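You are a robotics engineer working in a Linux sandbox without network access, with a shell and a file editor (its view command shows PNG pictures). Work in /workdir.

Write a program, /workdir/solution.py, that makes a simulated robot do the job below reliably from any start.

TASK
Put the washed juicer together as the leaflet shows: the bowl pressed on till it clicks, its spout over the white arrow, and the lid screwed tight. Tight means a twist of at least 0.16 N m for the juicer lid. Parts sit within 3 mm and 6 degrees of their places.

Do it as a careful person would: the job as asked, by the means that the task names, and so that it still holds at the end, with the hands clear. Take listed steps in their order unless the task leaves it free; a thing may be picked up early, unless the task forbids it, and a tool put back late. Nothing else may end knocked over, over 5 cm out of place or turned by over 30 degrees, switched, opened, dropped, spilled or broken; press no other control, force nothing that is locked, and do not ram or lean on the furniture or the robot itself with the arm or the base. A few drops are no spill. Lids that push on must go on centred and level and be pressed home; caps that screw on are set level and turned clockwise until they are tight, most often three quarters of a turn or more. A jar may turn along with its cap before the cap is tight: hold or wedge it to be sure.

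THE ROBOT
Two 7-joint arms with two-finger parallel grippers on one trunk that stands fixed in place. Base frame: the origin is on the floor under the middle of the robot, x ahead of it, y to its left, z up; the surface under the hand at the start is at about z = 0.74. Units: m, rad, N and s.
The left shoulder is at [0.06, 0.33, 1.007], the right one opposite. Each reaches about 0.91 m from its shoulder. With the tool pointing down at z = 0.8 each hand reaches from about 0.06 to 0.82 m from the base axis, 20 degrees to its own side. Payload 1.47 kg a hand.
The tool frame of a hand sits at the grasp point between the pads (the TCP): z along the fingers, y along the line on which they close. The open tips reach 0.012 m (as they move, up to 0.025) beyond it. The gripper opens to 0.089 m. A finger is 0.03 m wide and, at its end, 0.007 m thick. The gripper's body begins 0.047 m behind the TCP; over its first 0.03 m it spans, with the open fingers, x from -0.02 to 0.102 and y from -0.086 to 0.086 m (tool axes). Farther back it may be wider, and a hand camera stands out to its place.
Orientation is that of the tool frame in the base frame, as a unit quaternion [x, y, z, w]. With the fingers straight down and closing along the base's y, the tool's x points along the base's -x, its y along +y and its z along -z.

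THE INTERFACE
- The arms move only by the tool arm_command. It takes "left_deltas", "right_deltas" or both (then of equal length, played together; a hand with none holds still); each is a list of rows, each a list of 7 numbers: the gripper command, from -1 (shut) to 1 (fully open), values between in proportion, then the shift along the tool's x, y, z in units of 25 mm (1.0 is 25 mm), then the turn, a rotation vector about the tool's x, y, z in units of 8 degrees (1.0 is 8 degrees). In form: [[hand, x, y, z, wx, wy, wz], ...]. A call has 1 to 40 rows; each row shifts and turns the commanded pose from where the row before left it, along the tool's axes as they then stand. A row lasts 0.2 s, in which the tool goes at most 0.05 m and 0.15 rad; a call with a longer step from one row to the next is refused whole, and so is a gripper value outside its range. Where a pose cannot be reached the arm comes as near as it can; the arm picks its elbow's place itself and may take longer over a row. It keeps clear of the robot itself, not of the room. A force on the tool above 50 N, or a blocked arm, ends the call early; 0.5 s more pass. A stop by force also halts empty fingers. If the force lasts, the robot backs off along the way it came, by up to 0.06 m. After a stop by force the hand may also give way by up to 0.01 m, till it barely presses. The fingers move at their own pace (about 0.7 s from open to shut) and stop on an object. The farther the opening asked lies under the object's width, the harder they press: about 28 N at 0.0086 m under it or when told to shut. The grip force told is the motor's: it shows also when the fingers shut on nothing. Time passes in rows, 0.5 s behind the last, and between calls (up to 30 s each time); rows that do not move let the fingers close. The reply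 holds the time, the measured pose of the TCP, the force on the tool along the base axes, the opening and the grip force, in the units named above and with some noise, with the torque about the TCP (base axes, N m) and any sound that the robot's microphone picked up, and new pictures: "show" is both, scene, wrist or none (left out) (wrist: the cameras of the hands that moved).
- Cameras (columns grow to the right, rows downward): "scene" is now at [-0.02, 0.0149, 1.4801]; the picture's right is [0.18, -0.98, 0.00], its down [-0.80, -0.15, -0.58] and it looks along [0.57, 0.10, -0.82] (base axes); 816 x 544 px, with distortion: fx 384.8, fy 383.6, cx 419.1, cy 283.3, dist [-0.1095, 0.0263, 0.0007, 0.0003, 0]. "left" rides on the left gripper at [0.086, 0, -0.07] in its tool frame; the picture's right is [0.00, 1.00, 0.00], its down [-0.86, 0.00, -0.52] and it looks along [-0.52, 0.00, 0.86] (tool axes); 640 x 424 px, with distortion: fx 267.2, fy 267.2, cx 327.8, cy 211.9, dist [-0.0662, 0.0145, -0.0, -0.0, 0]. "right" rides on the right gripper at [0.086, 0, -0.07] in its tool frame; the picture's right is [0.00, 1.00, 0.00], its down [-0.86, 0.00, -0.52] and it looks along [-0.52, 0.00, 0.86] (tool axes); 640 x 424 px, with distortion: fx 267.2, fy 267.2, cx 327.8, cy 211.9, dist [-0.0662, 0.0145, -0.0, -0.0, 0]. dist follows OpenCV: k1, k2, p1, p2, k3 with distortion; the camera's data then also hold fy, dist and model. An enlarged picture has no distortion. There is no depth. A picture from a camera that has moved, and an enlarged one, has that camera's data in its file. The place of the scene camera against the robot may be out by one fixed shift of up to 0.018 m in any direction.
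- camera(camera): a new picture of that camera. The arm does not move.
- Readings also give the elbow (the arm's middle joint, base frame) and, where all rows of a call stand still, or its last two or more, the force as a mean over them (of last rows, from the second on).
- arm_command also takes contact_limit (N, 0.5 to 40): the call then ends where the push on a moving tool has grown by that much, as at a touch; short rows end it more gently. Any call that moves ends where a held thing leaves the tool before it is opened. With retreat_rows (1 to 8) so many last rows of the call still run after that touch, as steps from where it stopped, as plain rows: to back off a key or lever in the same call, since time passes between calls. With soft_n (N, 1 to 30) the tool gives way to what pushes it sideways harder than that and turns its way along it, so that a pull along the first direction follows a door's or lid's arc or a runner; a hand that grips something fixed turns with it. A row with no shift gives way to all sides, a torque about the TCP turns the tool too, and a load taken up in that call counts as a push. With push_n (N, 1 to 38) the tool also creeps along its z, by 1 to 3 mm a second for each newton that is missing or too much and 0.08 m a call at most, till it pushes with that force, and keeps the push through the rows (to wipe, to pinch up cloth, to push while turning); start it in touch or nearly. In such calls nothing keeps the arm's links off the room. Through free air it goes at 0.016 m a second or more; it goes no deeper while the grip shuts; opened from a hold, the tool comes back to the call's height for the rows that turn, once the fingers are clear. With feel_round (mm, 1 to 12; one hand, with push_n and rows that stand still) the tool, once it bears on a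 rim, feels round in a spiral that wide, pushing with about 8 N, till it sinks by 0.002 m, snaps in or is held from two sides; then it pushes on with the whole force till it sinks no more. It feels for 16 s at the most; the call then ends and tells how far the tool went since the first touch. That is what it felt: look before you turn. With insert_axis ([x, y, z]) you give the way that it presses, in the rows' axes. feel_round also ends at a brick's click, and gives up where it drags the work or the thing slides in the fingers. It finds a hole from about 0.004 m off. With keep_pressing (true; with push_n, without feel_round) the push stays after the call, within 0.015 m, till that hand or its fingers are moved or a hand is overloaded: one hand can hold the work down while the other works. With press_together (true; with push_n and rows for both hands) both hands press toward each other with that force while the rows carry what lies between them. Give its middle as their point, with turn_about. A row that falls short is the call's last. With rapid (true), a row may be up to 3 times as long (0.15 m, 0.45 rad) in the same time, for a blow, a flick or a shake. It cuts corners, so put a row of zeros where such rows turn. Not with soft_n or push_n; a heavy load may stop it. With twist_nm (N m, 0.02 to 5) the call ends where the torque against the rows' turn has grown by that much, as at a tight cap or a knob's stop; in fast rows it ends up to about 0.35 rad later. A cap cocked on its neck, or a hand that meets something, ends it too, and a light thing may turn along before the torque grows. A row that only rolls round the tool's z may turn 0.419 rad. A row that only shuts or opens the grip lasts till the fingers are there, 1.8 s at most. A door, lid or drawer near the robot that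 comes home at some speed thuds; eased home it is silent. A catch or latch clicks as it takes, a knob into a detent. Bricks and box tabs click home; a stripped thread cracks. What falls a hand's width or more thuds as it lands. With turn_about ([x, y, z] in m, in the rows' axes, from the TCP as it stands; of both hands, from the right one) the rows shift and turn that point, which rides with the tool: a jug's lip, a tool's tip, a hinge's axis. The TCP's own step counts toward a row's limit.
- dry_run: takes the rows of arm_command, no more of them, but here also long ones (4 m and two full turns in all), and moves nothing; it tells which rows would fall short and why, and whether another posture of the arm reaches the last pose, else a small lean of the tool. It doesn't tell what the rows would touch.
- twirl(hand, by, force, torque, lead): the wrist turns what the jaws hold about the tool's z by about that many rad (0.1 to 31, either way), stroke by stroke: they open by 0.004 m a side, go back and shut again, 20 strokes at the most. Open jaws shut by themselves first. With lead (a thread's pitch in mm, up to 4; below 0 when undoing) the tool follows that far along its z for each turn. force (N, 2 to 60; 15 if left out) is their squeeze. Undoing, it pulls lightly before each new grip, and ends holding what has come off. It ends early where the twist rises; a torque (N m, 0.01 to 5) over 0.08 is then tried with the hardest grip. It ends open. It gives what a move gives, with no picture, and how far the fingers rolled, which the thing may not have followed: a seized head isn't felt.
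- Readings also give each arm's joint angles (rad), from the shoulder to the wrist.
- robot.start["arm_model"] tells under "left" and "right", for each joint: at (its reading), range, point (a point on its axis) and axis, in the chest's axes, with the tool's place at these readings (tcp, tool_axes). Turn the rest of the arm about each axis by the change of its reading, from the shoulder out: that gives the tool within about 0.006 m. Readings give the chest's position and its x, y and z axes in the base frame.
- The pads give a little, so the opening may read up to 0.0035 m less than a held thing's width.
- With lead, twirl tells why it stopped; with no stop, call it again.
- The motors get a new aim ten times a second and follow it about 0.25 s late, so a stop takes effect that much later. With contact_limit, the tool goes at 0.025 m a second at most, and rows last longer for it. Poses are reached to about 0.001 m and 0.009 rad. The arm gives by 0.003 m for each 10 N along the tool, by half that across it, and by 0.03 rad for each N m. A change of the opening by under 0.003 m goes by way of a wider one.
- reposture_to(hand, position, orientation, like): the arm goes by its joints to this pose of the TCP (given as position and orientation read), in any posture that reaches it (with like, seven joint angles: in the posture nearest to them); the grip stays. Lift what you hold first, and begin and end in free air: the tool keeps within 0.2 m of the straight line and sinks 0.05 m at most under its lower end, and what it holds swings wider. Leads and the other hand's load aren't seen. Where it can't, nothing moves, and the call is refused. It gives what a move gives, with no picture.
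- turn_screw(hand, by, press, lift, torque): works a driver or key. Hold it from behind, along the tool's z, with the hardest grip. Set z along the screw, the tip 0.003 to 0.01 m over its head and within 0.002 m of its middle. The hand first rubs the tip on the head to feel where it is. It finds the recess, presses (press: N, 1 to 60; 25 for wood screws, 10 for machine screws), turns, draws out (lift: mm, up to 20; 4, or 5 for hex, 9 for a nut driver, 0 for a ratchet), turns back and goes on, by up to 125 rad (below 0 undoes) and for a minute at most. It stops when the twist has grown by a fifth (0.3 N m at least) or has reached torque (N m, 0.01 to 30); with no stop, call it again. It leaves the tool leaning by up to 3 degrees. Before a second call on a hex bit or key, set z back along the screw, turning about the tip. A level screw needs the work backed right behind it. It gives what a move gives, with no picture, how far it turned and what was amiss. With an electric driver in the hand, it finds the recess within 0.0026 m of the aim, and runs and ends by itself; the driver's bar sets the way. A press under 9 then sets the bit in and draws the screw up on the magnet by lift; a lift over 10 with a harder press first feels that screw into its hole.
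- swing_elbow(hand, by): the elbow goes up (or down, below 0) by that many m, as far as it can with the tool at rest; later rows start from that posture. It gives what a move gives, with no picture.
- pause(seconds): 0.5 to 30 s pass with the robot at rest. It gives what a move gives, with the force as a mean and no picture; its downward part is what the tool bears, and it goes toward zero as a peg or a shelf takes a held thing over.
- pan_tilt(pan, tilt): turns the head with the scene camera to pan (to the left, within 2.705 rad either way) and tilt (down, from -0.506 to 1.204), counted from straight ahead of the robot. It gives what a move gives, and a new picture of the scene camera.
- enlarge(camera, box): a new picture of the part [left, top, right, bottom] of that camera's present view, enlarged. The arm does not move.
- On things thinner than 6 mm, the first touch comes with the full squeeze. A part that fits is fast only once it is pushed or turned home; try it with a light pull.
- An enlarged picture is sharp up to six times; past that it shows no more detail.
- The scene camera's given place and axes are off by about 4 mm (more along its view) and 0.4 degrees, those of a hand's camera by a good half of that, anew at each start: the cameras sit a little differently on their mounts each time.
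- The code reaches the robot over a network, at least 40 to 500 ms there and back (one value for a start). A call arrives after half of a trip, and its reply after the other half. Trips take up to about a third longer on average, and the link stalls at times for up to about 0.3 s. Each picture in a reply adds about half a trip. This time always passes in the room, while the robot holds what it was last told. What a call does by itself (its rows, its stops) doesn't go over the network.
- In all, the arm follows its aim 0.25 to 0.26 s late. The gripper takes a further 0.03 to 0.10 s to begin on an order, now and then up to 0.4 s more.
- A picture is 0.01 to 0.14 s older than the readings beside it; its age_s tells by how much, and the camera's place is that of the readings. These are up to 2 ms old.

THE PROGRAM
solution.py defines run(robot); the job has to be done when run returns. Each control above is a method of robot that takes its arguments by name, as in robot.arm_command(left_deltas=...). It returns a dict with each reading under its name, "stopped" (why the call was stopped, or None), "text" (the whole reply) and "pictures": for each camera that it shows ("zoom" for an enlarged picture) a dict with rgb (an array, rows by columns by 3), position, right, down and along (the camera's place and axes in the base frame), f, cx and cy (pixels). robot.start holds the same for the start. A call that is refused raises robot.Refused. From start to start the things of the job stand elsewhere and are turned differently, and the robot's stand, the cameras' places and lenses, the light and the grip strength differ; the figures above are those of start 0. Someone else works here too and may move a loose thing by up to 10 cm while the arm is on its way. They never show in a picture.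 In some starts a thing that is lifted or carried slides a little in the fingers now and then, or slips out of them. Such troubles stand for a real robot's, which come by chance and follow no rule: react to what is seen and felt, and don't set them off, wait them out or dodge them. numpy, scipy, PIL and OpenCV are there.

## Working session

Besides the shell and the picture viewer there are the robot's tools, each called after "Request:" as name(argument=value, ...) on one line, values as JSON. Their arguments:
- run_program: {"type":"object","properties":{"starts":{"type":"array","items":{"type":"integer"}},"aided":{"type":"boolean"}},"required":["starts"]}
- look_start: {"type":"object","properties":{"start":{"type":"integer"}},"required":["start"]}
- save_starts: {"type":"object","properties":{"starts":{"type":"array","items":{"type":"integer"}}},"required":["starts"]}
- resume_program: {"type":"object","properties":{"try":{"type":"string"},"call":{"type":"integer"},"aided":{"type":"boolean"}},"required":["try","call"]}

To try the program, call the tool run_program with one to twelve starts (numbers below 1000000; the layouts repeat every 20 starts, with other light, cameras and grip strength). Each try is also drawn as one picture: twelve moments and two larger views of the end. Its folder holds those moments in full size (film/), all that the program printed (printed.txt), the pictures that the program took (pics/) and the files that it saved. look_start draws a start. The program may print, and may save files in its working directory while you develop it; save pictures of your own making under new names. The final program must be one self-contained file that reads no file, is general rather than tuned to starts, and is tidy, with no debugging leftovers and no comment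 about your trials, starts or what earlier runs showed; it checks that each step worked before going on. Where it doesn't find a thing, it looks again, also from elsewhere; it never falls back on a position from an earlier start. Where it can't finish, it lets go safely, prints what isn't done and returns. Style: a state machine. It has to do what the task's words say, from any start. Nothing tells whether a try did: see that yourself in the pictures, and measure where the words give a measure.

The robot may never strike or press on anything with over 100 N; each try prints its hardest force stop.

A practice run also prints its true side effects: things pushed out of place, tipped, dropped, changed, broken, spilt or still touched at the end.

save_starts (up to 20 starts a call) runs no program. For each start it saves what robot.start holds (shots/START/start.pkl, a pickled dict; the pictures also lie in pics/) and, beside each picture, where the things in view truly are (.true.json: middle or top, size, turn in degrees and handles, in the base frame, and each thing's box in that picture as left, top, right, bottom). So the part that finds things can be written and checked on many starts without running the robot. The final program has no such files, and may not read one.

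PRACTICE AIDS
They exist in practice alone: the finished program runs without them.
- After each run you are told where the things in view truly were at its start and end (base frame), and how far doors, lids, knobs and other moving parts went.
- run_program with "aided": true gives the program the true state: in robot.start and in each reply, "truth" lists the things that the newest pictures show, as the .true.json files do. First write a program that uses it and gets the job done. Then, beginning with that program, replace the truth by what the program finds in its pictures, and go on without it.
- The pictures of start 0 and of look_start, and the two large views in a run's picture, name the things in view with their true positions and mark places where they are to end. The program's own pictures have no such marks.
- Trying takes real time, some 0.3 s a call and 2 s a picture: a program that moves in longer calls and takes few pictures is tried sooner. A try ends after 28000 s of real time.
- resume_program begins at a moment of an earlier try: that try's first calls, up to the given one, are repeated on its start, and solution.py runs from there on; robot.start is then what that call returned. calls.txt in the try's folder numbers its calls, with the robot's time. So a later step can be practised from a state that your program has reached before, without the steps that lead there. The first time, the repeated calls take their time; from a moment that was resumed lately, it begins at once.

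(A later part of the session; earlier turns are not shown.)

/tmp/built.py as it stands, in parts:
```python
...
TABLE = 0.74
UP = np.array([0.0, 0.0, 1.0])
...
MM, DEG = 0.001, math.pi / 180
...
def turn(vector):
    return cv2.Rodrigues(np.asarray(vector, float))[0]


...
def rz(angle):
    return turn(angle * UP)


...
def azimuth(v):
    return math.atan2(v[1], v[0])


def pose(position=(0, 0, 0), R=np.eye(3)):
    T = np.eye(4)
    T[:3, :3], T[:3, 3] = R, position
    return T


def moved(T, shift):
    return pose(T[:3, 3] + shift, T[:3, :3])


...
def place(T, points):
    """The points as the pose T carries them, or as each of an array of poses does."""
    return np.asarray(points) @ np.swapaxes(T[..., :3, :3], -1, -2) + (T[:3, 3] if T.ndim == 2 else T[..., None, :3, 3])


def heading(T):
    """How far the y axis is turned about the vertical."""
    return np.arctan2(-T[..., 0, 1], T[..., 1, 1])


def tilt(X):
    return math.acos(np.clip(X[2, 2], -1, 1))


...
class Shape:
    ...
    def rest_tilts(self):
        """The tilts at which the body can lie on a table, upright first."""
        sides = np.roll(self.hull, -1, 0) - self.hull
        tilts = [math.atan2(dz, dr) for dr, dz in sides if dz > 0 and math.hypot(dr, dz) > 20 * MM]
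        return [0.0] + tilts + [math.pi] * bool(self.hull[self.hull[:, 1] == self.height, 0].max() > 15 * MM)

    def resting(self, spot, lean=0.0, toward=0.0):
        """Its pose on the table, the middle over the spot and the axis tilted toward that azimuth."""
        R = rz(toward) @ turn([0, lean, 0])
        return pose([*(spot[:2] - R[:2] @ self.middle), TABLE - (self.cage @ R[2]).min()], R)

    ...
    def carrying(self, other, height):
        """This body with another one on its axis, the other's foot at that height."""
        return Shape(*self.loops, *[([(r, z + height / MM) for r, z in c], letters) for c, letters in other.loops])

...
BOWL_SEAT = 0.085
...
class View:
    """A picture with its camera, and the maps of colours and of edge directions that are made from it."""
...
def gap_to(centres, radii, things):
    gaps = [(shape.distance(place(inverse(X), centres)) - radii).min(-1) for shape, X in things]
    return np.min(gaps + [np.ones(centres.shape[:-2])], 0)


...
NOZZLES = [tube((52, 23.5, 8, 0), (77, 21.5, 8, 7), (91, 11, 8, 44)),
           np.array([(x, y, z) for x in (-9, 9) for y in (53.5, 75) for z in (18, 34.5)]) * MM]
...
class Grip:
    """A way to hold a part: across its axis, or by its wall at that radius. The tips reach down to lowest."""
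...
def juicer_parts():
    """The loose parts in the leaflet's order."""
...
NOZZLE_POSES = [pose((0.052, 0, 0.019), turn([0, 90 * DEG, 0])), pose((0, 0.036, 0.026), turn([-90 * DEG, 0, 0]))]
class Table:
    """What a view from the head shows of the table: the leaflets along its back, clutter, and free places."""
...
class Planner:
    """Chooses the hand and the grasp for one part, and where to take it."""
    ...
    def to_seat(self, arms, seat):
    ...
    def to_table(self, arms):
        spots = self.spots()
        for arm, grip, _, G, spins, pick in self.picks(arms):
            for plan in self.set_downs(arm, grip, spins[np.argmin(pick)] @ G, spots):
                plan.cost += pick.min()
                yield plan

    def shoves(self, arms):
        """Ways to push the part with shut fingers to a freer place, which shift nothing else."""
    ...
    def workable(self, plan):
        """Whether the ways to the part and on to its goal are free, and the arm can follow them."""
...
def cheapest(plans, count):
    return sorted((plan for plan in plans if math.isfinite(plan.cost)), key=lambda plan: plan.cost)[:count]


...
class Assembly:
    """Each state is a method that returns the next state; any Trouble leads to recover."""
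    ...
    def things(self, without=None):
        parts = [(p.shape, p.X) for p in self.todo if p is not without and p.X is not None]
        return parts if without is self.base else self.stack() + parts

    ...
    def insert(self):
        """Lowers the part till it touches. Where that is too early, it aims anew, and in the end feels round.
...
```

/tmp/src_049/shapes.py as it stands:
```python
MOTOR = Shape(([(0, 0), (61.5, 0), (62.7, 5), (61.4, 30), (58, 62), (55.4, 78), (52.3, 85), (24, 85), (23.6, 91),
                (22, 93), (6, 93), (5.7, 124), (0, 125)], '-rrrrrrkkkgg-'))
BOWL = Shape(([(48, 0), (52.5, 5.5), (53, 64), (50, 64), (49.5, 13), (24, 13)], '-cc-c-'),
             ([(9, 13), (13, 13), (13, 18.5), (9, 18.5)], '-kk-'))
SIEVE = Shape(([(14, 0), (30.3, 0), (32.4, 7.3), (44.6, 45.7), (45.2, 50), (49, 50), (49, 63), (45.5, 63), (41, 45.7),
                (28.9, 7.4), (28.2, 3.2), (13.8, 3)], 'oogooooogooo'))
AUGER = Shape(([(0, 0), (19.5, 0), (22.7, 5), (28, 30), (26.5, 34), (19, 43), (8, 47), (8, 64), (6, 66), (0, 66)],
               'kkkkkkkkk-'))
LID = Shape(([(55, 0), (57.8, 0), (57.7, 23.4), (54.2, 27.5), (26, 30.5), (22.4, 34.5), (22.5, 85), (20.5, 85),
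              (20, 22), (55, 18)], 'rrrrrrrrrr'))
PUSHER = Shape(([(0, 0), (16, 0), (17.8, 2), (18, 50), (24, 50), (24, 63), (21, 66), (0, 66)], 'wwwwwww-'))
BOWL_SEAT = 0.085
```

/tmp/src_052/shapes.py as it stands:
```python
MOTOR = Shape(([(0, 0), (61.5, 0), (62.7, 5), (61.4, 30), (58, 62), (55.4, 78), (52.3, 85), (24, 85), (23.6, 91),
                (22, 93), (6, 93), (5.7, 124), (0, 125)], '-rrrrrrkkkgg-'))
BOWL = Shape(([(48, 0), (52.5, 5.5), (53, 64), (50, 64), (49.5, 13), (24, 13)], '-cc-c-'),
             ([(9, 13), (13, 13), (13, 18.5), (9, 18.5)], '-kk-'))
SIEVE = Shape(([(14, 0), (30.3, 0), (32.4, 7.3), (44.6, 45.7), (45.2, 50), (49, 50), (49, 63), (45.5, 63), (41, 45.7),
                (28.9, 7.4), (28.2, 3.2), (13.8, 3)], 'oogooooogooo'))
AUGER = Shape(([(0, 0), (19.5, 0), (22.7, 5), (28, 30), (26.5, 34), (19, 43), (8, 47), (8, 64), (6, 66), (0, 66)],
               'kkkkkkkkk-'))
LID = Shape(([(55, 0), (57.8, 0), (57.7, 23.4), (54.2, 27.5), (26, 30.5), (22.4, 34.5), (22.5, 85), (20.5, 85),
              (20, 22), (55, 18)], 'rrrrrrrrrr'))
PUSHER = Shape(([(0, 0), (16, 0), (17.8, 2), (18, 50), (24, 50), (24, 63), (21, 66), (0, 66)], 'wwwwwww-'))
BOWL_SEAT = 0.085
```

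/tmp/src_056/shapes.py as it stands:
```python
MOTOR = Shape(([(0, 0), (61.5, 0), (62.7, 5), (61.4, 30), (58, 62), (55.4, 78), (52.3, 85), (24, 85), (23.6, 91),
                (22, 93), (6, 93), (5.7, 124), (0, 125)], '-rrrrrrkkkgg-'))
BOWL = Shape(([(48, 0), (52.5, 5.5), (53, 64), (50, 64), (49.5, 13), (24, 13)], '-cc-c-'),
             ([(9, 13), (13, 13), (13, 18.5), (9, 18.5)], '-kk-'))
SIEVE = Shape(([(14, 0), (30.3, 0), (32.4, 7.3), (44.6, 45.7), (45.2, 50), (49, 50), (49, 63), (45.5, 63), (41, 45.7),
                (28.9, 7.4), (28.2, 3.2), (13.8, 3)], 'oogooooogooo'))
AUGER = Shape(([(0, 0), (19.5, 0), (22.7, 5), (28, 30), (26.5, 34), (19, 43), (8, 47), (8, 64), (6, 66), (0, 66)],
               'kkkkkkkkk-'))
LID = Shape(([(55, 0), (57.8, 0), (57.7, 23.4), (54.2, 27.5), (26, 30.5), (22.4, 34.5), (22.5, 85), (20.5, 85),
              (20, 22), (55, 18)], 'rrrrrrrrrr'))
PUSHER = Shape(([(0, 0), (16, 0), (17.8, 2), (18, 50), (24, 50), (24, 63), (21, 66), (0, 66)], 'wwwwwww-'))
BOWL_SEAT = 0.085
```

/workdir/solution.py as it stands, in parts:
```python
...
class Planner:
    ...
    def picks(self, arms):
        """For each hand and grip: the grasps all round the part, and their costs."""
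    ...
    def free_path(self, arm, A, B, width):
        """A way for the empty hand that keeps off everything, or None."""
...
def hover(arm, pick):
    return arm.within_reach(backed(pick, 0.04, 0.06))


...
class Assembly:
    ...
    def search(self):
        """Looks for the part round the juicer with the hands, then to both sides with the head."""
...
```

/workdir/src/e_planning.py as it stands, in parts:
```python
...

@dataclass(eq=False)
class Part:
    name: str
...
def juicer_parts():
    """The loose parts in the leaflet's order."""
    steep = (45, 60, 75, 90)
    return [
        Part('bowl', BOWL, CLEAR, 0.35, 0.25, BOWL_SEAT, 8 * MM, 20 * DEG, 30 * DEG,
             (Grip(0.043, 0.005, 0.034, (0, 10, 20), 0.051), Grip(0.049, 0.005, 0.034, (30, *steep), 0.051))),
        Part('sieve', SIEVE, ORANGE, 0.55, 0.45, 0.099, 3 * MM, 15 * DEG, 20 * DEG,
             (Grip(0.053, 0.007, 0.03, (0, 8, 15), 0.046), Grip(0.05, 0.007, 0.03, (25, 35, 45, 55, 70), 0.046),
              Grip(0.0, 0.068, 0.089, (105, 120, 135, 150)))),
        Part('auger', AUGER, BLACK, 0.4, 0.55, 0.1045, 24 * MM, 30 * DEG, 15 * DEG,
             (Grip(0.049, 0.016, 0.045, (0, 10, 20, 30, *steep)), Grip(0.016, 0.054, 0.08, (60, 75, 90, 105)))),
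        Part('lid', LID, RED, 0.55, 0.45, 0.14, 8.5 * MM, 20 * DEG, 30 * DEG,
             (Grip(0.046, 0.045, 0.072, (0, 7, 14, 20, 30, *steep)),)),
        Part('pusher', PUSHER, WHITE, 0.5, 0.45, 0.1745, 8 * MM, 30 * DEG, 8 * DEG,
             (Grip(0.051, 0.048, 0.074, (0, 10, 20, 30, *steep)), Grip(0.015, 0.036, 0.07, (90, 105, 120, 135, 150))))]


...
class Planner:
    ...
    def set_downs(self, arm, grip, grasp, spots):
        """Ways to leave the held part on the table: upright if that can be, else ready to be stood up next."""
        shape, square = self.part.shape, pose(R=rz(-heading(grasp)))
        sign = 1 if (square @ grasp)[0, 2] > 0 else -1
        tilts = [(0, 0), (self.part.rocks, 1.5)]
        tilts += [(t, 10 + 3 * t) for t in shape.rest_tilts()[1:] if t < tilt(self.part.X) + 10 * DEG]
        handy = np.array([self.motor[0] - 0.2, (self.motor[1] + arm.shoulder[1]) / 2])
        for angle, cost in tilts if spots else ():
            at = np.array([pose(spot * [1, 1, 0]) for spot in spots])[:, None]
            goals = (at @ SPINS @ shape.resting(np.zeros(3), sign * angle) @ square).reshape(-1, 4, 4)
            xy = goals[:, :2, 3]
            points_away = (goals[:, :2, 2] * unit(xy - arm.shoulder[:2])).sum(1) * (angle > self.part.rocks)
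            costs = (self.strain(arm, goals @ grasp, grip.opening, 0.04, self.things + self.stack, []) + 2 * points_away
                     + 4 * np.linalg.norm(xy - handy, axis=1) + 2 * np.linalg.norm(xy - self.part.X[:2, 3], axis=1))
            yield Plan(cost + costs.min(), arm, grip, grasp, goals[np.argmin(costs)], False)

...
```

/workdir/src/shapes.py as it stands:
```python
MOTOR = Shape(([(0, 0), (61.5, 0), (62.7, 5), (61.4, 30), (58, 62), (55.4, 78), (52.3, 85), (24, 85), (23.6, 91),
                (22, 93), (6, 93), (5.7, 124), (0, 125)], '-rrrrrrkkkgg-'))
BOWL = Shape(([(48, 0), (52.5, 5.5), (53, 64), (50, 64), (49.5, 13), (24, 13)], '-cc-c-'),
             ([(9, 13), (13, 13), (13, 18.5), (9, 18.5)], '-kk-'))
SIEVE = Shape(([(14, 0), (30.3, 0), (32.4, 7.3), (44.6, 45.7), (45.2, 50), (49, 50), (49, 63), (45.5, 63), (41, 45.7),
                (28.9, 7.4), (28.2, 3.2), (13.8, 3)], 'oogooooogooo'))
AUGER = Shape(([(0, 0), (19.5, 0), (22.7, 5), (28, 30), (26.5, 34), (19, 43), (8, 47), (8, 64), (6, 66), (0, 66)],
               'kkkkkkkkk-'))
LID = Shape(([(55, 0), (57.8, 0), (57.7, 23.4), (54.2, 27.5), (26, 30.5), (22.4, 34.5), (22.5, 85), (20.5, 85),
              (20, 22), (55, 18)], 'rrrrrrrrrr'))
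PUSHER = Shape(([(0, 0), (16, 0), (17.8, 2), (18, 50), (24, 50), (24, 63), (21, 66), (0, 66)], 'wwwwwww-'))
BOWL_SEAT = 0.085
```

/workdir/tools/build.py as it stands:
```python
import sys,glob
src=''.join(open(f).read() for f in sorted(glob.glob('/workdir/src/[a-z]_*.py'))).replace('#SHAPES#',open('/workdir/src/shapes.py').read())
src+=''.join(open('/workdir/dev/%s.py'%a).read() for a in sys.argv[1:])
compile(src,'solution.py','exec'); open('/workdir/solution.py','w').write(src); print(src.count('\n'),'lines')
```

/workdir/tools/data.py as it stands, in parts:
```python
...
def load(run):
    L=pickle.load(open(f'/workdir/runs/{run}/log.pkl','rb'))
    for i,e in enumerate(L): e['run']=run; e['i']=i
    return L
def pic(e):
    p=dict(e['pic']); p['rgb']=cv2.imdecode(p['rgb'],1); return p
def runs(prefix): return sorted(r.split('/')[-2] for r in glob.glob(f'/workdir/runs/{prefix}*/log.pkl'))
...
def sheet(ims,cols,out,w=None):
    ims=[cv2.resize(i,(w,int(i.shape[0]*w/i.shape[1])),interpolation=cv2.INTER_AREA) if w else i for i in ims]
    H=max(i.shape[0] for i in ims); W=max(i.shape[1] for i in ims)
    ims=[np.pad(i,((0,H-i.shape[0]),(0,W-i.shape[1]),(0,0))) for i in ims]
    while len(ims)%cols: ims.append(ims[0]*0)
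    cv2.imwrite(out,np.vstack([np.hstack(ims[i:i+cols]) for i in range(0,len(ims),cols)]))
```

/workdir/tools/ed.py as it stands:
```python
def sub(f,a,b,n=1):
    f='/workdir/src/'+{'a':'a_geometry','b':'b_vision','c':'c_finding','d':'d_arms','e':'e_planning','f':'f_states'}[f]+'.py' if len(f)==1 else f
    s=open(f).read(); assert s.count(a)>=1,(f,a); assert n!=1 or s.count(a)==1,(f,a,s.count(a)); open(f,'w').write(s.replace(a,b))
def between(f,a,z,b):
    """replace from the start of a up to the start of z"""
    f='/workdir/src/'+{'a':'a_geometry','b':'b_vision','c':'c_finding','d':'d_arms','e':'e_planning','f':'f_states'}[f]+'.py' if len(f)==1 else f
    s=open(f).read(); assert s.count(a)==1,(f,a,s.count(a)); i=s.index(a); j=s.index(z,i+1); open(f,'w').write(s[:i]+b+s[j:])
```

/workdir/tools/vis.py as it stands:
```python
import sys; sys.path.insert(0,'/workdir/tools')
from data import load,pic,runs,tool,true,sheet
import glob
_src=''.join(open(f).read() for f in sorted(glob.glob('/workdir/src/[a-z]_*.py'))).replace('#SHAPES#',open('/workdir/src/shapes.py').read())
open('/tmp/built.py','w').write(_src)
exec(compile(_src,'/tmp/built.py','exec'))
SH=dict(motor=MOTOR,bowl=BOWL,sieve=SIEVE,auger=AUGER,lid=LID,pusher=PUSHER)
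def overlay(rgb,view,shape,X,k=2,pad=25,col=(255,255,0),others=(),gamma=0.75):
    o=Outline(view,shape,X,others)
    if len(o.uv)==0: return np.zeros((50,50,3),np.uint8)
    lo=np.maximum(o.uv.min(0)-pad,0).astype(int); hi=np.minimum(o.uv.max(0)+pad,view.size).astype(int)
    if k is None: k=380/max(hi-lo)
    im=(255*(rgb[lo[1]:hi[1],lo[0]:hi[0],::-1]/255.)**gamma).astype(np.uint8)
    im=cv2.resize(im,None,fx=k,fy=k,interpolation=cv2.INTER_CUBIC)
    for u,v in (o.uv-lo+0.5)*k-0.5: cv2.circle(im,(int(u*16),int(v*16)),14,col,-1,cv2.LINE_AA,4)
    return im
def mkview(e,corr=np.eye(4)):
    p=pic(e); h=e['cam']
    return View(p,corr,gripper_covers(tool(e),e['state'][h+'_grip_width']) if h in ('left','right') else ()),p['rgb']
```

Request:
run_program(starts=[195,203,198,199], aided=true)

```text
start 195: the program ran to its end; ended at 278 s after 139 calls; force stops 0; side effects: none; picture: runs/062_start195/film.png
truly, at the start (base frame, m): juicer sieve middle [0.628, -0.065, 0.771], turned 17.0 degrees; juicer auger middle [0.745, 0.012, 0.773], turned -56.0 degrees; juicer pusher middle [0.493, -0.013, 0.773], turned 2.0 degrees; juicer bowl middle [0.64, 0.336, 0.772], turned 174.0 degrees; juicer lid middle [0.473, 0.218, 0.782], turned -86.0 degrees; juicer motor middle [0.62, 0.075, 0.802], turned -90.0 degrees
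truly, at the end (base frame, m): juicer sieve middle [0.621, 0.074, 0.87], turned -45.0 degrees; juicer auger middle [0.796, -0.068, 0.764], turned 122.0 degrees; juicer pusher middle [0.493, -0.013, 0.773], turned 2.0 degrees; juicer bowl middle [0.598, 0.064, 0.857], turned -91.0 degrees; juicer lid middle [0.473, 0.218, 0.782], turned -86.0 degrees; yellow bottle collar middle [0.505, 0.555, 0.751], turned 90.0 degrees; blue bottle hood middle [0.515, 0.465, 0.762], turned 90.0 degrees; blue bottle collar middle [0.595, 0.555, 0.751], turned 90.0 degrees; mineral cartridge middle [0.655, -0.575, 0.785], turned 90.0 degrees; pink bottle hood middle [0.605, 0.465, 0.762], turned 90.0 degrees; seal board middle [0.58, -0.79, 0.749], turned -90.0 degrees; baby bottle caddy middle [0.645, 0.775, 0.76], turned -90.0 degrees
test: sets auger at [0.88  0.436 0.74 ] leaflet 0.810
carry: the part slipped out of the fingers
choose: no way to take hold of the auger
choose: no way to take hold of the auger
search: the auger is not to be seen
Not done: the auger is not in its place; the lid is not in its place; the pusher is not in its place.

start 203: the program ran to its end; ended at 540 s after 263 calls; force stops 0; side effects: none; picture: runs/062_start203/film.png
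truly, at the start (base frame, m): juicer sieve middle [0.411, 0.052, 0.771], turned -40.0 degrees; juicer auger middle [0.593, -0.04, 0.773], turned -14.0 degrees; juicer pusher middle [0.482, -0.071, 0.773], turned -97.0 degrees; juicer bowl middle [0.63, 0.342, 0.772], turned -74.0 degrees; juicer lid middle [0.457, 0.343, 0.782], turned 168.0 degrees; juicer motor middle [0.57, 0.075, 0.802], turned -90.0 degrees; blue bottle hood middle [0.465, 0.465, 0.762], turned 90.0 degrees; pink bottle hood middle [0.555, 0.465, 0.762], turned 90.0 degrees; yellow bottle collar middle [0.455, 0.555, 0.751], turned 90.0 degrees
truly, at the end (base frame, m): juicer sieve middle [0.57, 0.075, 0.87], turned -42.0 degrees; juicer pusher middle [0.571, 0.076, 0.947], turned -118.0 degrees; juicer bowl middle [0.549, 0.064, 0.857], turned -90.0 degrees; juicer lid middle [0.57, 0.075, 0.922], turned 139.0 degrees; yellow bottle collar middle [0.455, 0.555, 0.751], turned 90.0 degrees; blue bottle hood middle [0.465, 0.465, 0.762], turned 90.0 degrees; filter seal middle [0.53, -0.715, 0.76], turned 90.0 degrees; blue bottle collar middle [0.545, 0.555, 0.751], turned 90.0 degrees; mineral cartridge middle [0.605, -0.575, 0.785], turned 90.0 degrees; pink bottle hood middle [0.555, 0.465, 0.762], turned 90.0 degrees; filter seal middle [0.53, -0.79, 0.76], turned 90.0 degrees; seal board middle [0.53, -0.79, 0.749], turned -90.0 degrees; baby bottle caddy middle [0.595, 0.775, 0.76], turned -90.0 degrees; sediment cartridge middle [0.655, -0.505, 0.785], turned 90.0 degrees; pink bottle collar middle [0.635, 0.555, 0.751], turned 90.0 degrees; filter seal middle [0.53, -0.865, 0.76], turned 90.0 degrees
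test: sets auger at [0.84  0.452 0.74 ] leaflet 0.770
test: sets lid at [0.84  0.452 0.74 ] leaflet 0.770
test: sets pusher at [0.84  0.452 0.74 ] leaflet 0.770
carry: the part slipped out of the fingers
The juicer is put together.

start 198: the program ran to its end; ended at 780 s after 334 calls; force stops 0; side effects: none; picture: runs/062_start198/film.png
truly, at the start (base frame, m): juicer sieve middle [0.696, -0.199, 0.771], turned -97.0 degrees; juicer auger middle [0.539, -0.206, 0.773], turned -146.0 degrees; juicer pusher middle [0.443, -0.148, 0.773], turned -138.0 degrees; juicer bowl middle [0.539, 0.215, 0.772], turned -47.0 degrees; juicer lid middle [0.407, -0.009, 0.782], turned -37.0 degrees; juicer motor middle [0.57, -0.025, 0.802], turned -90.0 degrees; blue bottle hood middle [0.465, 0.365, 0.762], turned 90.0 degrees; pink bottle hood middle [0.555, 0.365, 0.762], turned 90.0 degrees; yellow bottle hood middle [0.645, 0.365, 0.762], turned 90.0 degrees; yellow bottle collar middle [0.455, 0.455, 0.751], turned 90.0 degrees; blue bottle collar middle [0.545, 0.455, 0.751], turned 90.0 degrees
truly, at the end (base frame, m): juicer sieve middle [0.57, -0.026, 0.87], turned -70.0 degrees; juicer auger middle [0.99, 0.27, 0.768], turned 98.0 degrees; juicer pusher middle [0.443, -0.148, 0.773], turned -138.0 degrees; juicer bowl middle [0.548, -0.036, 0.857], turned -91.0 degrees; juicer lid middle [0.407, -0.009, 0.782], turned -37.0 degrees; yellow bottle collar middle [0.455, 0.455, 0.751], turned 90.0 degrees; mineral cartridge middle [0.605, -0.675, 0.785], turned 90.0 degrees; baby bottle caddy middle [0.595, 0.675, 0.76], turned -90.0 degrees; blue bottle collar middle [0.545, 0.455, 0.751], turned 90.0 degrees; blue bottle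 hood middle [0.465, 0.365, 0.762], turned 90.0 degrees; sediment cartridge middle [0.655, -0.605, 0.785], turned 90.0 degrees; pink bottle hood middle [0.555, 0.365, 0.762], turned 90.0 degrees; pink bottle collar middle [0.635, 0.455, 0.751], turned 90.0 degrees; blue baby bottle middle [0.465, 0.975, 0.8], turned -130.0 degrees
carry: the part slipped out of the fingers
close_in: the sieve is not where it was
test: sets auger at [0.864 0.352 0.74 ] leaflet 0.794
carry: the part slipped out of the fingers
carry: the part slipped out of the fingers
choose: no way to take hold of the auger
choose: no way to take hold of the auger
choose: no way to take hold of the auger
approach: the auger is not where it was
approach: the auger is not where it was
search: the auger is not to be seen
Not done: the auger is not in its place; the lid is not in its place; the pusher is not in its place.

start 199: the program ran to its end; ended at 673 s after 354 calls; force stops 0; side effects: none; picture: runs/062_start199/film.png
truly, at the start (base frame, m): juicer sieve middle [0.636, -0.216, 0.771], turned -172.0 degrees; juicer auger middle [0.448, -0.269, 0.773], turned -134.0 degrees; juicer pusher middle [0.535, -0.283, 0.773], turned 82.0 degrees; juicer bowl middle [0.62, 0.109, 0.772], turned 174.0 degrees; juicer lid middle [0.429, 0.203, 0.782], turned 18.0 degrees; juicer motor middle [0.57, -0.075, 0.802], turned -90.0 degrees; blue bottle hood middle [0.465, 0.315, 0.762], turned 90.0 degrees; pink bottle hood middle [0.555, 0.315, 0.762], turned 90.0 degrees
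truly, at the end (base frame, m): juicer sieve middle [0.57, -0.074, 0.87], turned -39.0 degrees; juicer pusher middle [0.57, -0.074, 0.947], turned 130.0 degrees; juicer bowl middle [0.549, -0.086, 0.857], turned -91.0 degrees; juicer lid middle [0.57, -0.075, 0.922], turned 1.0 degrees; mineral cartridge middle [0.605, -0.725, 0.785], turned 90.0 degrees; baby bottle caddy middle [0.595, 0.625, 0.76], turned -90.0 degrees; yellow bottle collar middle [0.455, 0.405, 0.751], turned 90.0 degrees; sediment cartridge middle [0.655, -0.655, 0.785], turned 90.0 degrees; blue baby bottle middle [0.465, 0.925, 0.8], turned -130.0 degrees; blue bottle collar middle [0.545, 0.405, 0.751], turned 90.0 degrees; filter seal middle [0.53, -0.865, 0.76], turned 90.0 degrees; blue bottle hood middle [0.465, 0.315, 0.762], turned 90.0 degrees; pink baby bottle middle [0.55, 0.925, 0.8], turned 90.0 degrees
test: sets auger at [0.888 0.268 0.74 ] leaflet 0.818
carry: the part slipped out of the fingers
carry: the part slipped out of the fingers
test: sets lid at [0.888 0.268 0.74 ] leaflet 0.818
test: sets pusher at [0.888 0.268 0.74 ] leaflet 0.818
carry: the part slipped out of the fingers
carry: the part slipped out of the fingers
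carry: the part slipped out of the fingers
The juicer is put together.
```

```bash
cd /workdir && python3 tools/build.py >/dev/null; grep -n "auger" runs/062_start195/trace.txt | cut -c1-170 | head -30; grep -n "auger" runs/062_start198/trace.txt | cut -c1-170 | head -40; cat dev/shv.py; python3 - <<'EOF'
import sys; sys.path.insert(0,'/workdir/tools')
from vis import *
L=load('062_start195'); E=[e for e in L if e['name']=='auger' and e['tag'] in('survey','search')]
print([(e['n'],e['cam']) for e in E])
ims=[pic(e)['rgb'][...,::-1] for e in E if e['cam']=='zoom'][1:2]+[pic(e)['rgb'][...,::-1] for e in E if e['cam']=='right'][:2]
sheet(ims,3,'/tmp/m.png',520)
EOF
```

```text
31: 76  135.9 survey   auger  r at [745  11 773] t0 err [-0.3 -1.2 -0. ] t0 leaflet 0.810 edge 0.368 front 0.473 (0.3s)
33: 77  135.9 choose   auger  l at [745  11 773] t0 plan c7.4 seat0 lam45 lean 45/45 roll 1.5/-0.2 goal [0.88 0.44 0.74] t0 (0.1s)
34: 79  142.7 approach auger  l at [745  11 773] t0 err [-0.5 -1.1  0. ] t0 (0.1s)
35: 84  150.0 close_in auger  l at [744  11 773] t0 err [-0.8 -1.  -0. ] t0 (0.1s)
36: 87  152.4 take_hol auger  l at [745  10 781] t0 err [ 0.9 -1.2  1.4] t0 w 15.4 over -96.1 (0.1s)
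39: 88  155.0 carry    auger  l at [745  11 773] t0 (0.0s)
40: 90  159.1 recover  auger  l (0.0s)
41: 94  166.5 survey   auger  l at [ 780 -135  763] t123 err [ 3.2 -1.4 -2. ] t123 leaflet 0.810 edge 0.368 front 0.473 (2.7s)
42: 95  166.5 choose   auger  r at [ 780 -135  763] t123 plan c3.7 seat0 lam147 lean 30/30 roll 0.1/-0.1 goal [ 0.75 -0.06  0.78] t123 (0.5s)
43: 97  175.1 approach auger  r at [ 777 -134  764] t124 err [ 0.5  0.  -0.6] t123 (0.1s)
44:102  182.2 close_in auger  r at [ 777 -134  765] t124 err [0.5 0.2 0.3] t123 (0.2s)
45:103  187.6 shove    auger  r at [ 777 -134  765] t124 (0.0s)
46:105  189.8 let_go   auger  r (0.0s)
47:109  198.4 survey   auger  r at [798 -69 763] t122 err [ 1.5 -1.  -0.8] t123 leaflet 0.810 edge 0.368 front 0.473 (2.7s)
48:109  198.4   !! choose Trouble('no way to take hold of the auger')
49:109  198.4 choose   auger  r (0.5s)
50:109  198.4 recover  auger  r (0.0s)
51:111  202.8 survey   auger  r at [798 -69 763] t122 err [ 1.6 -1.1 -0.8] t123 leaflet 0.810 edge 0.368 front 0.473 (2.6s)
52:111  202.8   !! choose Trouble('no way to take hold of the auger')
53:111  202.8 choose   auger  r (0.5s)
54:111  202.8 recover  auger  r (0.0s)
55:113  207.1 survey   auger  r leaflet 0.810 edge 0.368 front 0.473 (2.7s)
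56:139  278.2   !! search Trouble('the auger is not to be seen')
57:139  278.2 search   auger  r (22.4s)
58:139  278.2 recover  auger  r (0.0s)
59:139  278.2 survey   auger  r leaflet 0.810 edge 0.368 front 0.473 (0.0s)
57:139  266.9 survey   auger  r at [ 538 -207  773] t0 err [-0.8 -0.5  0. ] t0 leaflet 0.794 edge 0.320 front 0.408 (0.4s)
59:140  266.9 choose   auger  l at [ 538 -207  773] t0 plan c4.4 seat0 lam30 lean 30/30 roll 0.7/-0.0 goal [0.86 0.35 0.74] t0 (0.2s)
60:142  274.2 approach auger  l at [ 538 -207  773] t0 err [-1.  -0.8 -0. ] t0 (0.1s)
61:147  281.4 close_in auger  l at [ 538 -206  773] t0 err [-0.9 -0.  -0.1] t0 (0.1s)
62:150  284.2 take_hol auger  l at [ 538 -206  782] t0 err [-1.2 -0.2 -0.5] t0 w 15.8 over -96.0 (0.1s)
65:151  291.8 carry    auger  l at [ 538 -206  773] t0 (0.0s)
66:153  296.2 recover  auger  l (0.0s)
67:157  306.1 survey   auger  l at [870 358 773] t0 err [ 2.3 -0.9  0.2] t0 leaflet 0.794 edge 0.320 front 0.408 (0.5s)
68:158  306.1 choose   auger  l at [870 358 773] t0 plan c1.4 seat1 lam30 lean 30/30 roll 0.3/0.1 goal [ 0.57 -0.03  0.84] t0 (0.1s)
69:160  311.7 approach auger  l at [867 357 773] t0 err [-0.9 -1.6 -0. ] t0 (0.1s)
70:165  319.0 close_in auger  l at [867 358 773] t0 err [-0.9 -1.2 -0.1] t0 (0.1s)
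71:168  321.8 take_hol auger  l at [867 359 781] t0 err [-1.4 -0.5 -0.3] t0 w 15.9 over -96.8 (0.1s)
74:170  324.6 carry    auger  l at [867 358 773] t0 (0.1s)
75:172  329.0 recover  auger  l (0.0s)
76:176  335.3 survey   auger  l leaflet 0.794 edge 0.320 front 0.408 (3.4s)
77:190  381.1 search   auger  r at [ 734 -650  764] t120 err [-255.8 -920.4   -4.5] t75 (10.9s)
78:190  381.1   !! choose Trouble('no way to take hold of the auger')
79:190  381.1 choose   auger  r (0.3s)
80:192  387.4 recover  auger  r (0.0s)
81:196  396.8 survey   auger  r leaflet 0.794 edge 0.320 front 0.408 (3.4s)
82:222  469.2 search   auger  r at [979 279 773] t0 err [-11.    8.5   4.7] t75 (22.9s)
83:222  469.2   !! choose Trouble('no way to take hold of the auger')
84:222  469.2 choose   auger  r (0.3s)
85:222  469.2 recover  auger  r (0.0s)
86:224  473.6 survey   auger  r leaflet 0.794 edge 0.320 front 0.408 (3.7s)
87:250  547.1 search   auger  r at [985 285 767] t79 err [-5.1 15.2 -0.9] t75 (24.5s)
88:250  547.1   !! choose Trouble('no way to take hold of the auger')
89:250  547.1 choose   auger  r (0.3s)
90:250  547.1 recover  auger  r (0.0s)
91:252  551.9 survey   auger  r leaflet 0.794 edge 0.320 front 0.408 (3.9s)
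92:270  607.0 search   auger  r at [ 320 -139  763] t121 err [-669.9 -408.8   -5. ] t75 (14.1s)
93:271  607.0 choose   auger  r at [ 320 -139  763] t121 plan c5.2 seat0 lam60 lean 61/45 roll -1.7/-1.9 goal [ 0.4  -0.22  0.75] t15 (0.5s)
94:274  613.4   !! approach Trouble('the auger is not where it was')
95:274  613.4 approach auger  r at [ 320 -139  763] t121 err [-669.9 -408.8   -5. ] t75 (0.2s)
96:276  617.6 recover  auger  r (0.0s)
97:280  628.0 survey   auger  r leaflet 0.794 edge 0.320 front 0.408 (3.6s)
98:298  684.5 search   auger  r at [ 326 -176  765] t122 err [-664.5 -446.4   -3.3] t75 (14.4s)
99:299  684.5 choose   auger  r at [ 326 -176  765] t122 plan c5.3 seat0 lam60 lean 62/45 roll -1.9/-1.9 goal [ 0.4  -0.22  0.75] t15 (0.6s)
100:302  691.0   !! approach Trouble('the auger is not where it was')
101:302  691.0 approach auger  r at [ 326 -176  765] t122 err [-664.5 -446.4   -3.3] t75 (0.2s)


_SHOVED=set(); _DROPPED=set()
def HOOK(self,spy,name):
    if name=='carry' and self.plan.seating and self.part.name not in _DROPPED and self.part.name in ('sieve','auger','pusher'):
        _DROPPED.add(self.part.name); arm,plan=self.arm,self.plan
        T=arm.T.copy(); lead=self.planner().inward_path(arm,plan.grasp,plan.grip.width)
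        if lead: arm.follow(lead,0.03)
        U=backed(arm.T,0,0.03); U=turned(U,U[:3,1]*-0.7,U[:3,3]); arm.follow(arm.route(arm.T,U,U[2,3]))
        arm.move_fingers(plan.grip.width+0.014); spy.say('FORCED TIP'); raise Trouble('tipped on purpose')
    if name=='choose' and self.part.name not in _SHOVED and (self.part.name in _DROPPED or self.part.name in ('bowl','lid')):
        _SHOVED.add(self.part.name); planner=self.planner()
        for plan in cheapest(planner.shoves(self.arms),15):
            if planner.workable(plan):
                self.plan=plan; self.use(plan.arm); spy.say('FORCED SHOVE',np.round((plan.goal-self.part.X)[:2,3]*1e3)); return self.approach
        spy.say('NO SHOVE')
[(75, 'scene'), (76, 'zoom'), (93, 'scene'), (94, 'zoom'), (108, 'scene'), (109, 'zoom'), (110, 'scene'), (111, 'zoom'), (112, 'scene'), (113, 'zoom'), (115, 'left'), (117, 'left'), (119, 'left'), (121, 'left'), (125, 'right'), (127, 'right'), (129, 'right'), (131, 'right'), (134, 'scene'), (135, 'zoom'), (136, 'scene'), (137, 'zoom'), (138, 'scene'), (139, 'zoom')]
```

View /tmp/m.png

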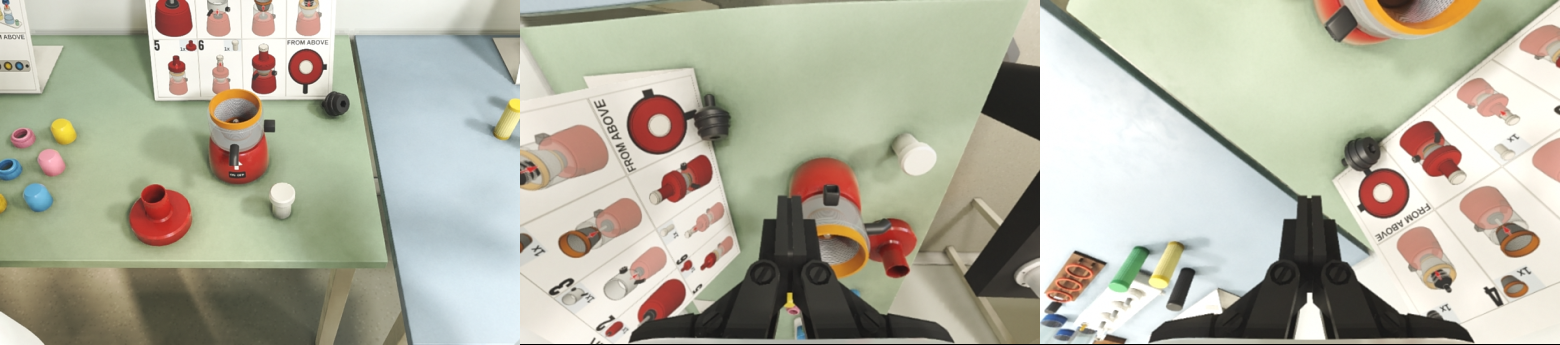

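```bash
cd /workdir && nproc && cat > dev/cover.py <<'EOF'
import os; os.environ['OMP_NUM_THREADS']='1'; os.environ['OPENBLAS_NUM_THREADS']='1'
import sys; sys.path.insert(0,'/workdir/tools')
from vis import *
import pickle,collections,multiprocessing as mp
cv2.setNumThreads(1)
st=pickle.load(open(sorted(glob.glob('/workdir/shots/*/start.pkl'))[0],'rb'))
class R:
    start=st; Refused=RuntimeError
RUNS=['062_start195','062_start203','062_start198','062_start199']+[r for r in runs('058')][:6]
def scene(run):
    L=load(run); A=Assembly(R()); out={}; t=None
    for a in A.arms: a.T=a.aim=a.rest; a.can_follow=lambda p:True
    sv=[e for e in L if e['tag']=='survey' and e['cam']=='zoom'][1:]
    for name in ('bowl','sieve','auger','lid','pusher'):
        es=[e for e in sv if e['name']==name]
        if not es: break
        e=es[0]; v=View(pic(e)); v.T=moved(v.T,e['shift']); A.base.X=e['X']['motor']
        for p in A.todo: p.X=e['X'][p.name]
        t=Table(v,A.base.X,A.things(),t)
        out[name]=(t,A.loose(),A.stack(),A.base.X)
        q=A.todo.pop(0); A.base.shape=A.base.shape.carrying(q.shape,q.seat); A.nozzles=[moved(X,BOWL_SEAT*UP) for X in NOZZLE_POSES]
    return A.arms,out
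S={r:scene(r) for r in RUNS}
def sample(name,lean,seed,where):
    rng=np.random.default_rng(seed); part=[p for p in juicer_parts() if p.name==name][0]
    while True:
        run=RUNS[rng.integers(len(RUNS))]; arms,sc=S[run]
        if name not in sc: continue
        t,loose,stack,M=sc[name]
        spot=np.array([rng.uniform(t.edge+0.03,t.leaflet),M[1,3]+rng.uniform(-0.27,0.33),TABLE])
        X=part.shape.resting(spot,lean,rng.uniform(0,2*math.pi))@pose(R=rz(rng.uniform(0,6.28)))
        load_=np.vstack([part.shape.cage]+NOZZLES*(name=='bowl'))
        if place(X,load_)[:,2].min()<TABLE-0.001: continue
        g=lambda X:(lambda P:(0.93*(t.leaflet+0.006+0.4*(P[:,2]-TABLE)-P[:,0])).min())(place(X,load_))
        if where=='leaflet':
            if abs(spot[1]-M[1,3])>0.17: continue
            X=moved(X,np.array([g(X)/0.93,0,0]))
        if g(X)<-1e-4 or gap_to(place(X,load_),0,loose+stack)<0.001: continue
        if where=='motor' and gap_to(place(X,load_),0,stack)>0.006: continue
        part.X=X; return run,part
def outcome(run,part):
    arms,sc=S[run]; t,loose,stack,M=sc[part.name]
    pl=Planner(t,part,loose,stack); seat=moved(M,part.seat*UP)
    for k,plans in (('seat',pl.to_seat(arms,seat)),('table',pl.to_table(arms)),('shove',pl.shoves(arms))):
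        for plan in cheapest(plans,15):
            if pl.workable(plan): return k,plan
    return 'none',None
def job(a):
    run,part=sample(*a); k,plan=outcome(run,part)
    if k=='table': k='upright' if tilt(plan.goal)<part.rocks+DEG else 'table'
    return a,k
if __name__=='__main__':
    N=int(sys.argv[1]); jobs=[]
    for p in juicer_parts():
        if len(sys.argv)>2 and p.name not in sys.argv[2:]: continue
        for lean in p.shape.rest_tilts():
            for where in ('free','leaflet','motor'): jobs+=[(p.name,lean,s,where) for s in range(N)]
    with mp.Pool() as pool: res=pool.map(job,jobs,4)
    pickle.dump(res,open('/tmp/cover.pkl','wb'))
    C=collections.defaultdict(collections.Counter)
    for (n,lean,s,where),k in res: C[n,round(lean/DEG),where][k]+=1
    last=None
    for (n,l,w),c in C.items():
        if (n,l)!=last: print('\n%-7s %3d'%(n,l),end=''); last=(n,l)
        print(' | %-7s'%w,' '.join('%s%2d'%(k[:2],c[k]) for k in('seat','upright','table','shove','none')),end='')
    print()
EOF
time python3 dev/cover.py 24
```

```text
2

bowl      0 | free    se24 up 0 ta 0 sh 0 no 0 | leaflet se21 up 0 ta 0 sh 0 no 3 | motor   se23 up 0 ta 0 sh 0 no 1
bowl     90 | free    se13 up 4 ta 0 sh 0 no 7 | leaflet se 4 up 3 ta 0 sh 0 no17 | motor   se 6 up 5 ta 0 sh 0 no13
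bowl    180 | free    se 0 up 0 ta 0 sh 5 no19 | leaflet se 0 up 0 ta 0 sh 3 no21 | motor   se 0 up 0 ta 0 sh 3 no21
sieve     0 | free    se23 up 1 ta 0 sh 0 no 0 | leaflet se19 up 5 ta 0 sh 0 no 0 | motor   se24 up 0 ta 0 sh 0 no 0
sieve    69 | free    se13 up10 ta 0 sh 1 no 0 | leaflet se 9 up 8 ta 6 sh 1 no 0 | motor   se12 up 8 ta 3 sh 0 no 1
sieve   180 | free    se 0 up 0 ta23 sh 1 no 0 | leaflet se 0 up 0 ta24 sh 0 no 0 | motor   se 0 up 0 ta22 sh 1 no 1
auger     0 | free    se23 up 1 ta 0 sh 0 no 0 | leaflet se22 up 1 ta 0 sh 0 no 1 | motor   se22 up 0 ta 0 sh 2 no 0
auger    78 | free    se 8 up12 ta 2 sh 2 no 0 | leaflet se 5 up 1 ta 5 sh 2 no11 | motor   se 8 up 9 ta 0 sh 4 no 3
auger   122 | free    se 0 up13 ta 3 sh 8 no 0 | leaflet se 0 up 1 ta 0 sh12 no11 | motor   se 0 up 7 ta 1 sh11 no 5
lid       0 | free    se23 up 1 ta 0 sh 0 no 0 | leaflet se20 up 4 ta 0 sh 0 no 0 | motor   se22 up 1 ta 0 sh 1 no 0
lid      90 | free    se 8 up12 ta 0 sh 1 no 3 | leaflet se 4 up 7 ta 0 sh 1 no12 | motor   se11 up 4 ta 0 sh 6 no 3
lid     120 | free    se 0 up18 ta 0 sh 4 no 2 | leaflet se 0 up 7 ta 0 sh 2 no15 | motor   se 0 up11 ta 0 sh11 no 2
lid     180 | free    se 0 up 0 ta 0 sh23 no 1 | leaflet se 0 up 0 ta 0 sh 2 no22 | motor   se 0 up 0 ta 0 sh22 no 2
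pusher    0 | free    se23 up 1 ta 0 sh 0 no 0 | leaflet se19 up 3 ta 0 sh 0 no 2 | motor   se23 up 0 ta 0 sh 0 no 1
pusher   83 | free    se10 up 5 ta 6 sh 2 no 1 | leaflet se 4 up 1 ta 9 sh 5 no 5 | motor   se 8 up 0 ta 9 sh 5 no 2
pusher  180 | free    se 0 up 0 ta24 sh 0 no 0 | leaflet se 0 up 0 ta21 sh 0 no 3 | motor   se 0 up 0 ta20 sh 4 no 0
real	2m51.116s
user	5m33.283s
sys	0m0.446s
```

```bash
cd /workdir && cmp solution.py dev/cand_061.py && echo clean; cat > dev/cover2.py <<'EOF'
import sys; sys.path.insert(0,'/workdir/dev')
from cover import *
res=pickle.load(open('/tmp/cover.pkl','rb'))
def why(a):
    run,part=sample(*a); arms,sc=S[run]; t,loose,stack,M=sc[part.name]
    pl=Planner(t,part,loose,stack)
    if not list(pl.picks(arms)): return a,'nopick'
    plans=cheapest(pl.to_table(arms),15)
    if not plans: return a,'noput'
    p=plans[0]; pick=part.X@p.grasp
    return a,('nothere' if not pl.free_path(p.arm,p.arm.T,hover(p.arm,pick),p.grip.opening) else 'noonward')
with mp.Pool() as pool: out=pool.map(why,[a for a,k in res if k in('none','shove') and a[1]<3.1],4)
C=collections.defaultdict(collections.Counter)
for (n,lean,s,w),k in out: C[n,round(lean/DEG),w][k]+=1
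for k,c in C.items(): print(k,dict(c))
EOF
python3 dev/cover2.py; grep -h -A3 "slipped" runs/05[2-8]*/trace.txt runs/04*/trace.txt runs/060*/trace.txt runs/062*/trace.txt | head -0; python3 - <<'EOF'
import glob,re,collections
C=collections.Counter()
for f in sorted(glob.glob('/workdir/runs/*/trace.txt')):
    T=open(f).read().split('\n')
    for i,l in enumerate(T):
        if '!!' in l and ('slipped' in l or 'dropped on purpose' in l):
            for m in T[i+1:i+8]:
                g=re.search(r'survey +(\w+) +\w( at \[(.*?)\] t(\d+))?.*leaflet (\S+)',m)
                if g:
                    if g[2]:
                        x=int(g[3].split()[0]); z=int(g[3].split()[2]); C['forced' if 'purpose' in l else 'natural',g[1],int(round(int(g[4])/20)*20),'near leaflet' if float(g[5])*1e3-x<60 else '', 'high' if z>830 else '']+=1
                    else: C['forced' if 'purpose' in l else 'natural',g[1],-1,'','']+=1
                    break
for k in sorted(C): print(k,C[k])
EOF
```

```text
clean
('bowl', 0, 'leaflet') {'noput': 3}
('bowl', 0, 'motor') {'noput': 1}
('bowl', 90, 'free') {'noput': 3, 'nopick': 4}
('bowl', 90, 'leaflet') {'nopick': 12, 'noput': 5}
('bowl', 90, 'motor') {'nopick': 4, 'noput': 8, 'noonward': 1}
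('sieve', 69, 'free') {'nopick': 1}
('sieve', 69, 'leaflet') {'nopick': 1}
('sieve', 69, 'motor') {'nopick': 1}
('auger', 0, 'leaflet') {'nopick': 1}
('auger', 0, 'motor') {'noonward': 2}
('auger', 78, 'free') {'nopick': 2}
('auger', 78, 'leaflet') {'nopick': 13}
('auger', 78, 'motor') {'nopick': 7}
('auger', 122, 'free') {'nopick': 8}
('auger', 122, 'leaflet') {'nopick': 23}
('auger', 122, 'motor') {'nopick': 16}
('lid', 0, 'motor') {'noonward': 1}
('lid', 90, 'free') {'nopick': 4}
('lid', 90, 'leaflet') {'nopick': 13}
('lid', 90, 'motor') {'nopick': 9}
('lid', 120, 'free') {'nopick': 6}
('lid', 120, 'leaflet') {'nopick': 17}
('lid', 120, 'motor') {'nopick': 13}
('pusher', 0, 'leaflet') {'nopick': 2}
('pusher', 0, 'motor') {'nopick': 1}
('pusher', 83, 'free') {'nopick': 3}
('pusher', 83, 'leaflet') {'nopick': 10}
('pusher', 83, 'motor') {'nopick': 7}
('forced', 'auger', 0, '', '') 3
('forced', 'auger', 40, '', 'high') 1
('forced', 'auger', 60, '', 'high') 1
('forced', 'auger', 80, '', '') 1
('forced', 'bowl', -1, '', '') 1
('forced', 'bowl', 0, '', '') 11
('forced', 'bowl', 60, '', '') 1
('forced', 'bowl', 80, '', '') 3
('forced', 'lid', -1, '', '') 2
('forced', 'lid', 0, '', '') 7
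('forced', 'lid', 120, '', '') 2
('forced', 'pusher', -1, '', '') 2
('forced', 'pusher', 80, '', '') 2
('forced', 'sieve', -1, '', '') 2
('forced', 'sieve', 0, '', '') 4
('forced', 'sieve', 60, '', '') 3
('forced', 'sieve', 80, '', '') 3
('forced', 'sieve', 180, '', '') 4
('natural', 'auger', -1, '', '') 1
('natural', 'auger', 0, '', '') 13
('natural', 'auger', 0, 'near leaflet', '') 3
('natural', 'auger', 80, '', '') 9
('natural', 'auger', 120, 'near leaflet', '') 1
('natural', 'bowl', 0, '', '') 10
('natural', 'lid', 0, '', '') 7
('natural', 'pusher', -1, '', '') 3
('natural', 'pusher', 0, '', '') 3
('natural', 'pusher', 0, 'near leaflet', '') 1
('natural', 'pusher', 80, '', '') 1
('natural', 'pusher', 80, 'near leaflet', '') 2
('natural', 'sieve', -1, '', '') 1
('natural', 'sieve', 0, '', '') 10
('natural', 'sieve', 60, '', '') 4
('natural', 'sieve', 180, 'near leaflet', '') 2
```

```bash
cd /workdir && cp -r src /tmp/src_061 && cat > /tmp/p.py <<'EOF'
import sys; sys.path.insert(0,'/workdir/tools')
from ed import *
sub('e','''@dataclass(eq=False)
class Part:''','''class EndGrip(Grip):
    """A way to hold a lying part from end to end, for where there is no room at its side."""

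    def poses(self):
        for roll in (-90 * DEG, 90 * DEG):
            yield 90 * DEG, pose((-9 * MM, 0, self.width / 2), turn([0, 90 * DEG, 0]) @ rz(roll))


@dataclass(eq=False)
class Part:''')
sub('e','''    steep = (45, 60, 75, 90)
''','''    steep, from_below, endwise = (45, 60, 75, 90), (105, 120, 135, 150), EndGrip(0.0, 0.066, 0.086, ())
''')
sub('e','''Grip(0.0, 0.068, 0.089, (105, 120, 135, 150)))),''','''Grip(0.0, 0.068, 0.089, from_below))),''')
sub('e','''(Grip(0.049, 0.016, 0.045, (0, 10, 20, 30, *steep)), Grip(0.016, 0.054, 0.08, (60, 75, 90, 105)))),''',
'''(Grip(0.049, 0.016, 0.045, (0, 10, 20, 30, *steep)), Grip(0.049, 0.016, 0.03, (15, 30, *steep, 105, 120)),
              Grip(0.016, 0.054, 0.072, (45, 60, 75, 90, *from_below, 165)), endwise)),''')
sub('e','''(Grip(0.051, 0.048, 0.074, (0, 10, 20, 30, *steep)), Grip(0.015, 0.036, 0.07, (90, 105, 120, 135, 150))))]''',
'''(Grip(0.051, 0.048, 0.074, (0, 10, 20, 30, *steep)), Grip(0.015, 0.036, 0.062, (*steep, *from_below)),
              endwise))]''')
sub('e','''        shape, square = self.part.shape, pose(R=rz(-heading(grasp)))
''','''        shape = self.part.shape
        square = pose(R=rz(-azimuth(grasp[:3, 2]) if isinstance(grip, EndGrip) else -heading(grasp)))
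''')
EOF
python3 /tmp/p.py && time python3 dev/cover.py 24 auger pusher
```

```text
auger     0 | free    se23 up 1 ta 0 sh 0 no 0 | leaflet se22 up 1 ta 0 sh 0 no 1 | motor   se22 up 0 ta 0 sh 2 no 0
auger    78 | free    se 8 up12 ta 4 sh 0 no 0 | leaflet se 5 up 2 ta11 sh 1 no 5 | motor   se 8 up 9 ta 3 sh 1 no 3
auger   122 | free    se 0 up13 ta 8 sh 3 no 0 | leaflet se 0 up 1 ta 7 sh 5 no11 | motor   se 0 up 7 ta 5 sh 9 no 3
pusher    0 | free    se23 up 1 ta 0 sh 0 no 0 | leaflet se19 up 3 ta 0 sh 0 no 2 | motor   se23 up 0 ta 0 sh 0 no 1
pusher   83 | free    se10 up 7 ta 7 sh 0 no 0 | leaflet se 4 up 1 ta13 sh 3 no 3 | motor   se 8 up 0 ta13 sh 2 no 1
pusher  180 | free    se 0 up 0 ta24 sh 0 no 0 | leaflet se 0 up 0 ta22 sh 0 no 2 | motor   se 0 up 0 ta20 sh 4 no 0
real	1m39.109s
user	2m59.159s
sys	0m0.302s
```

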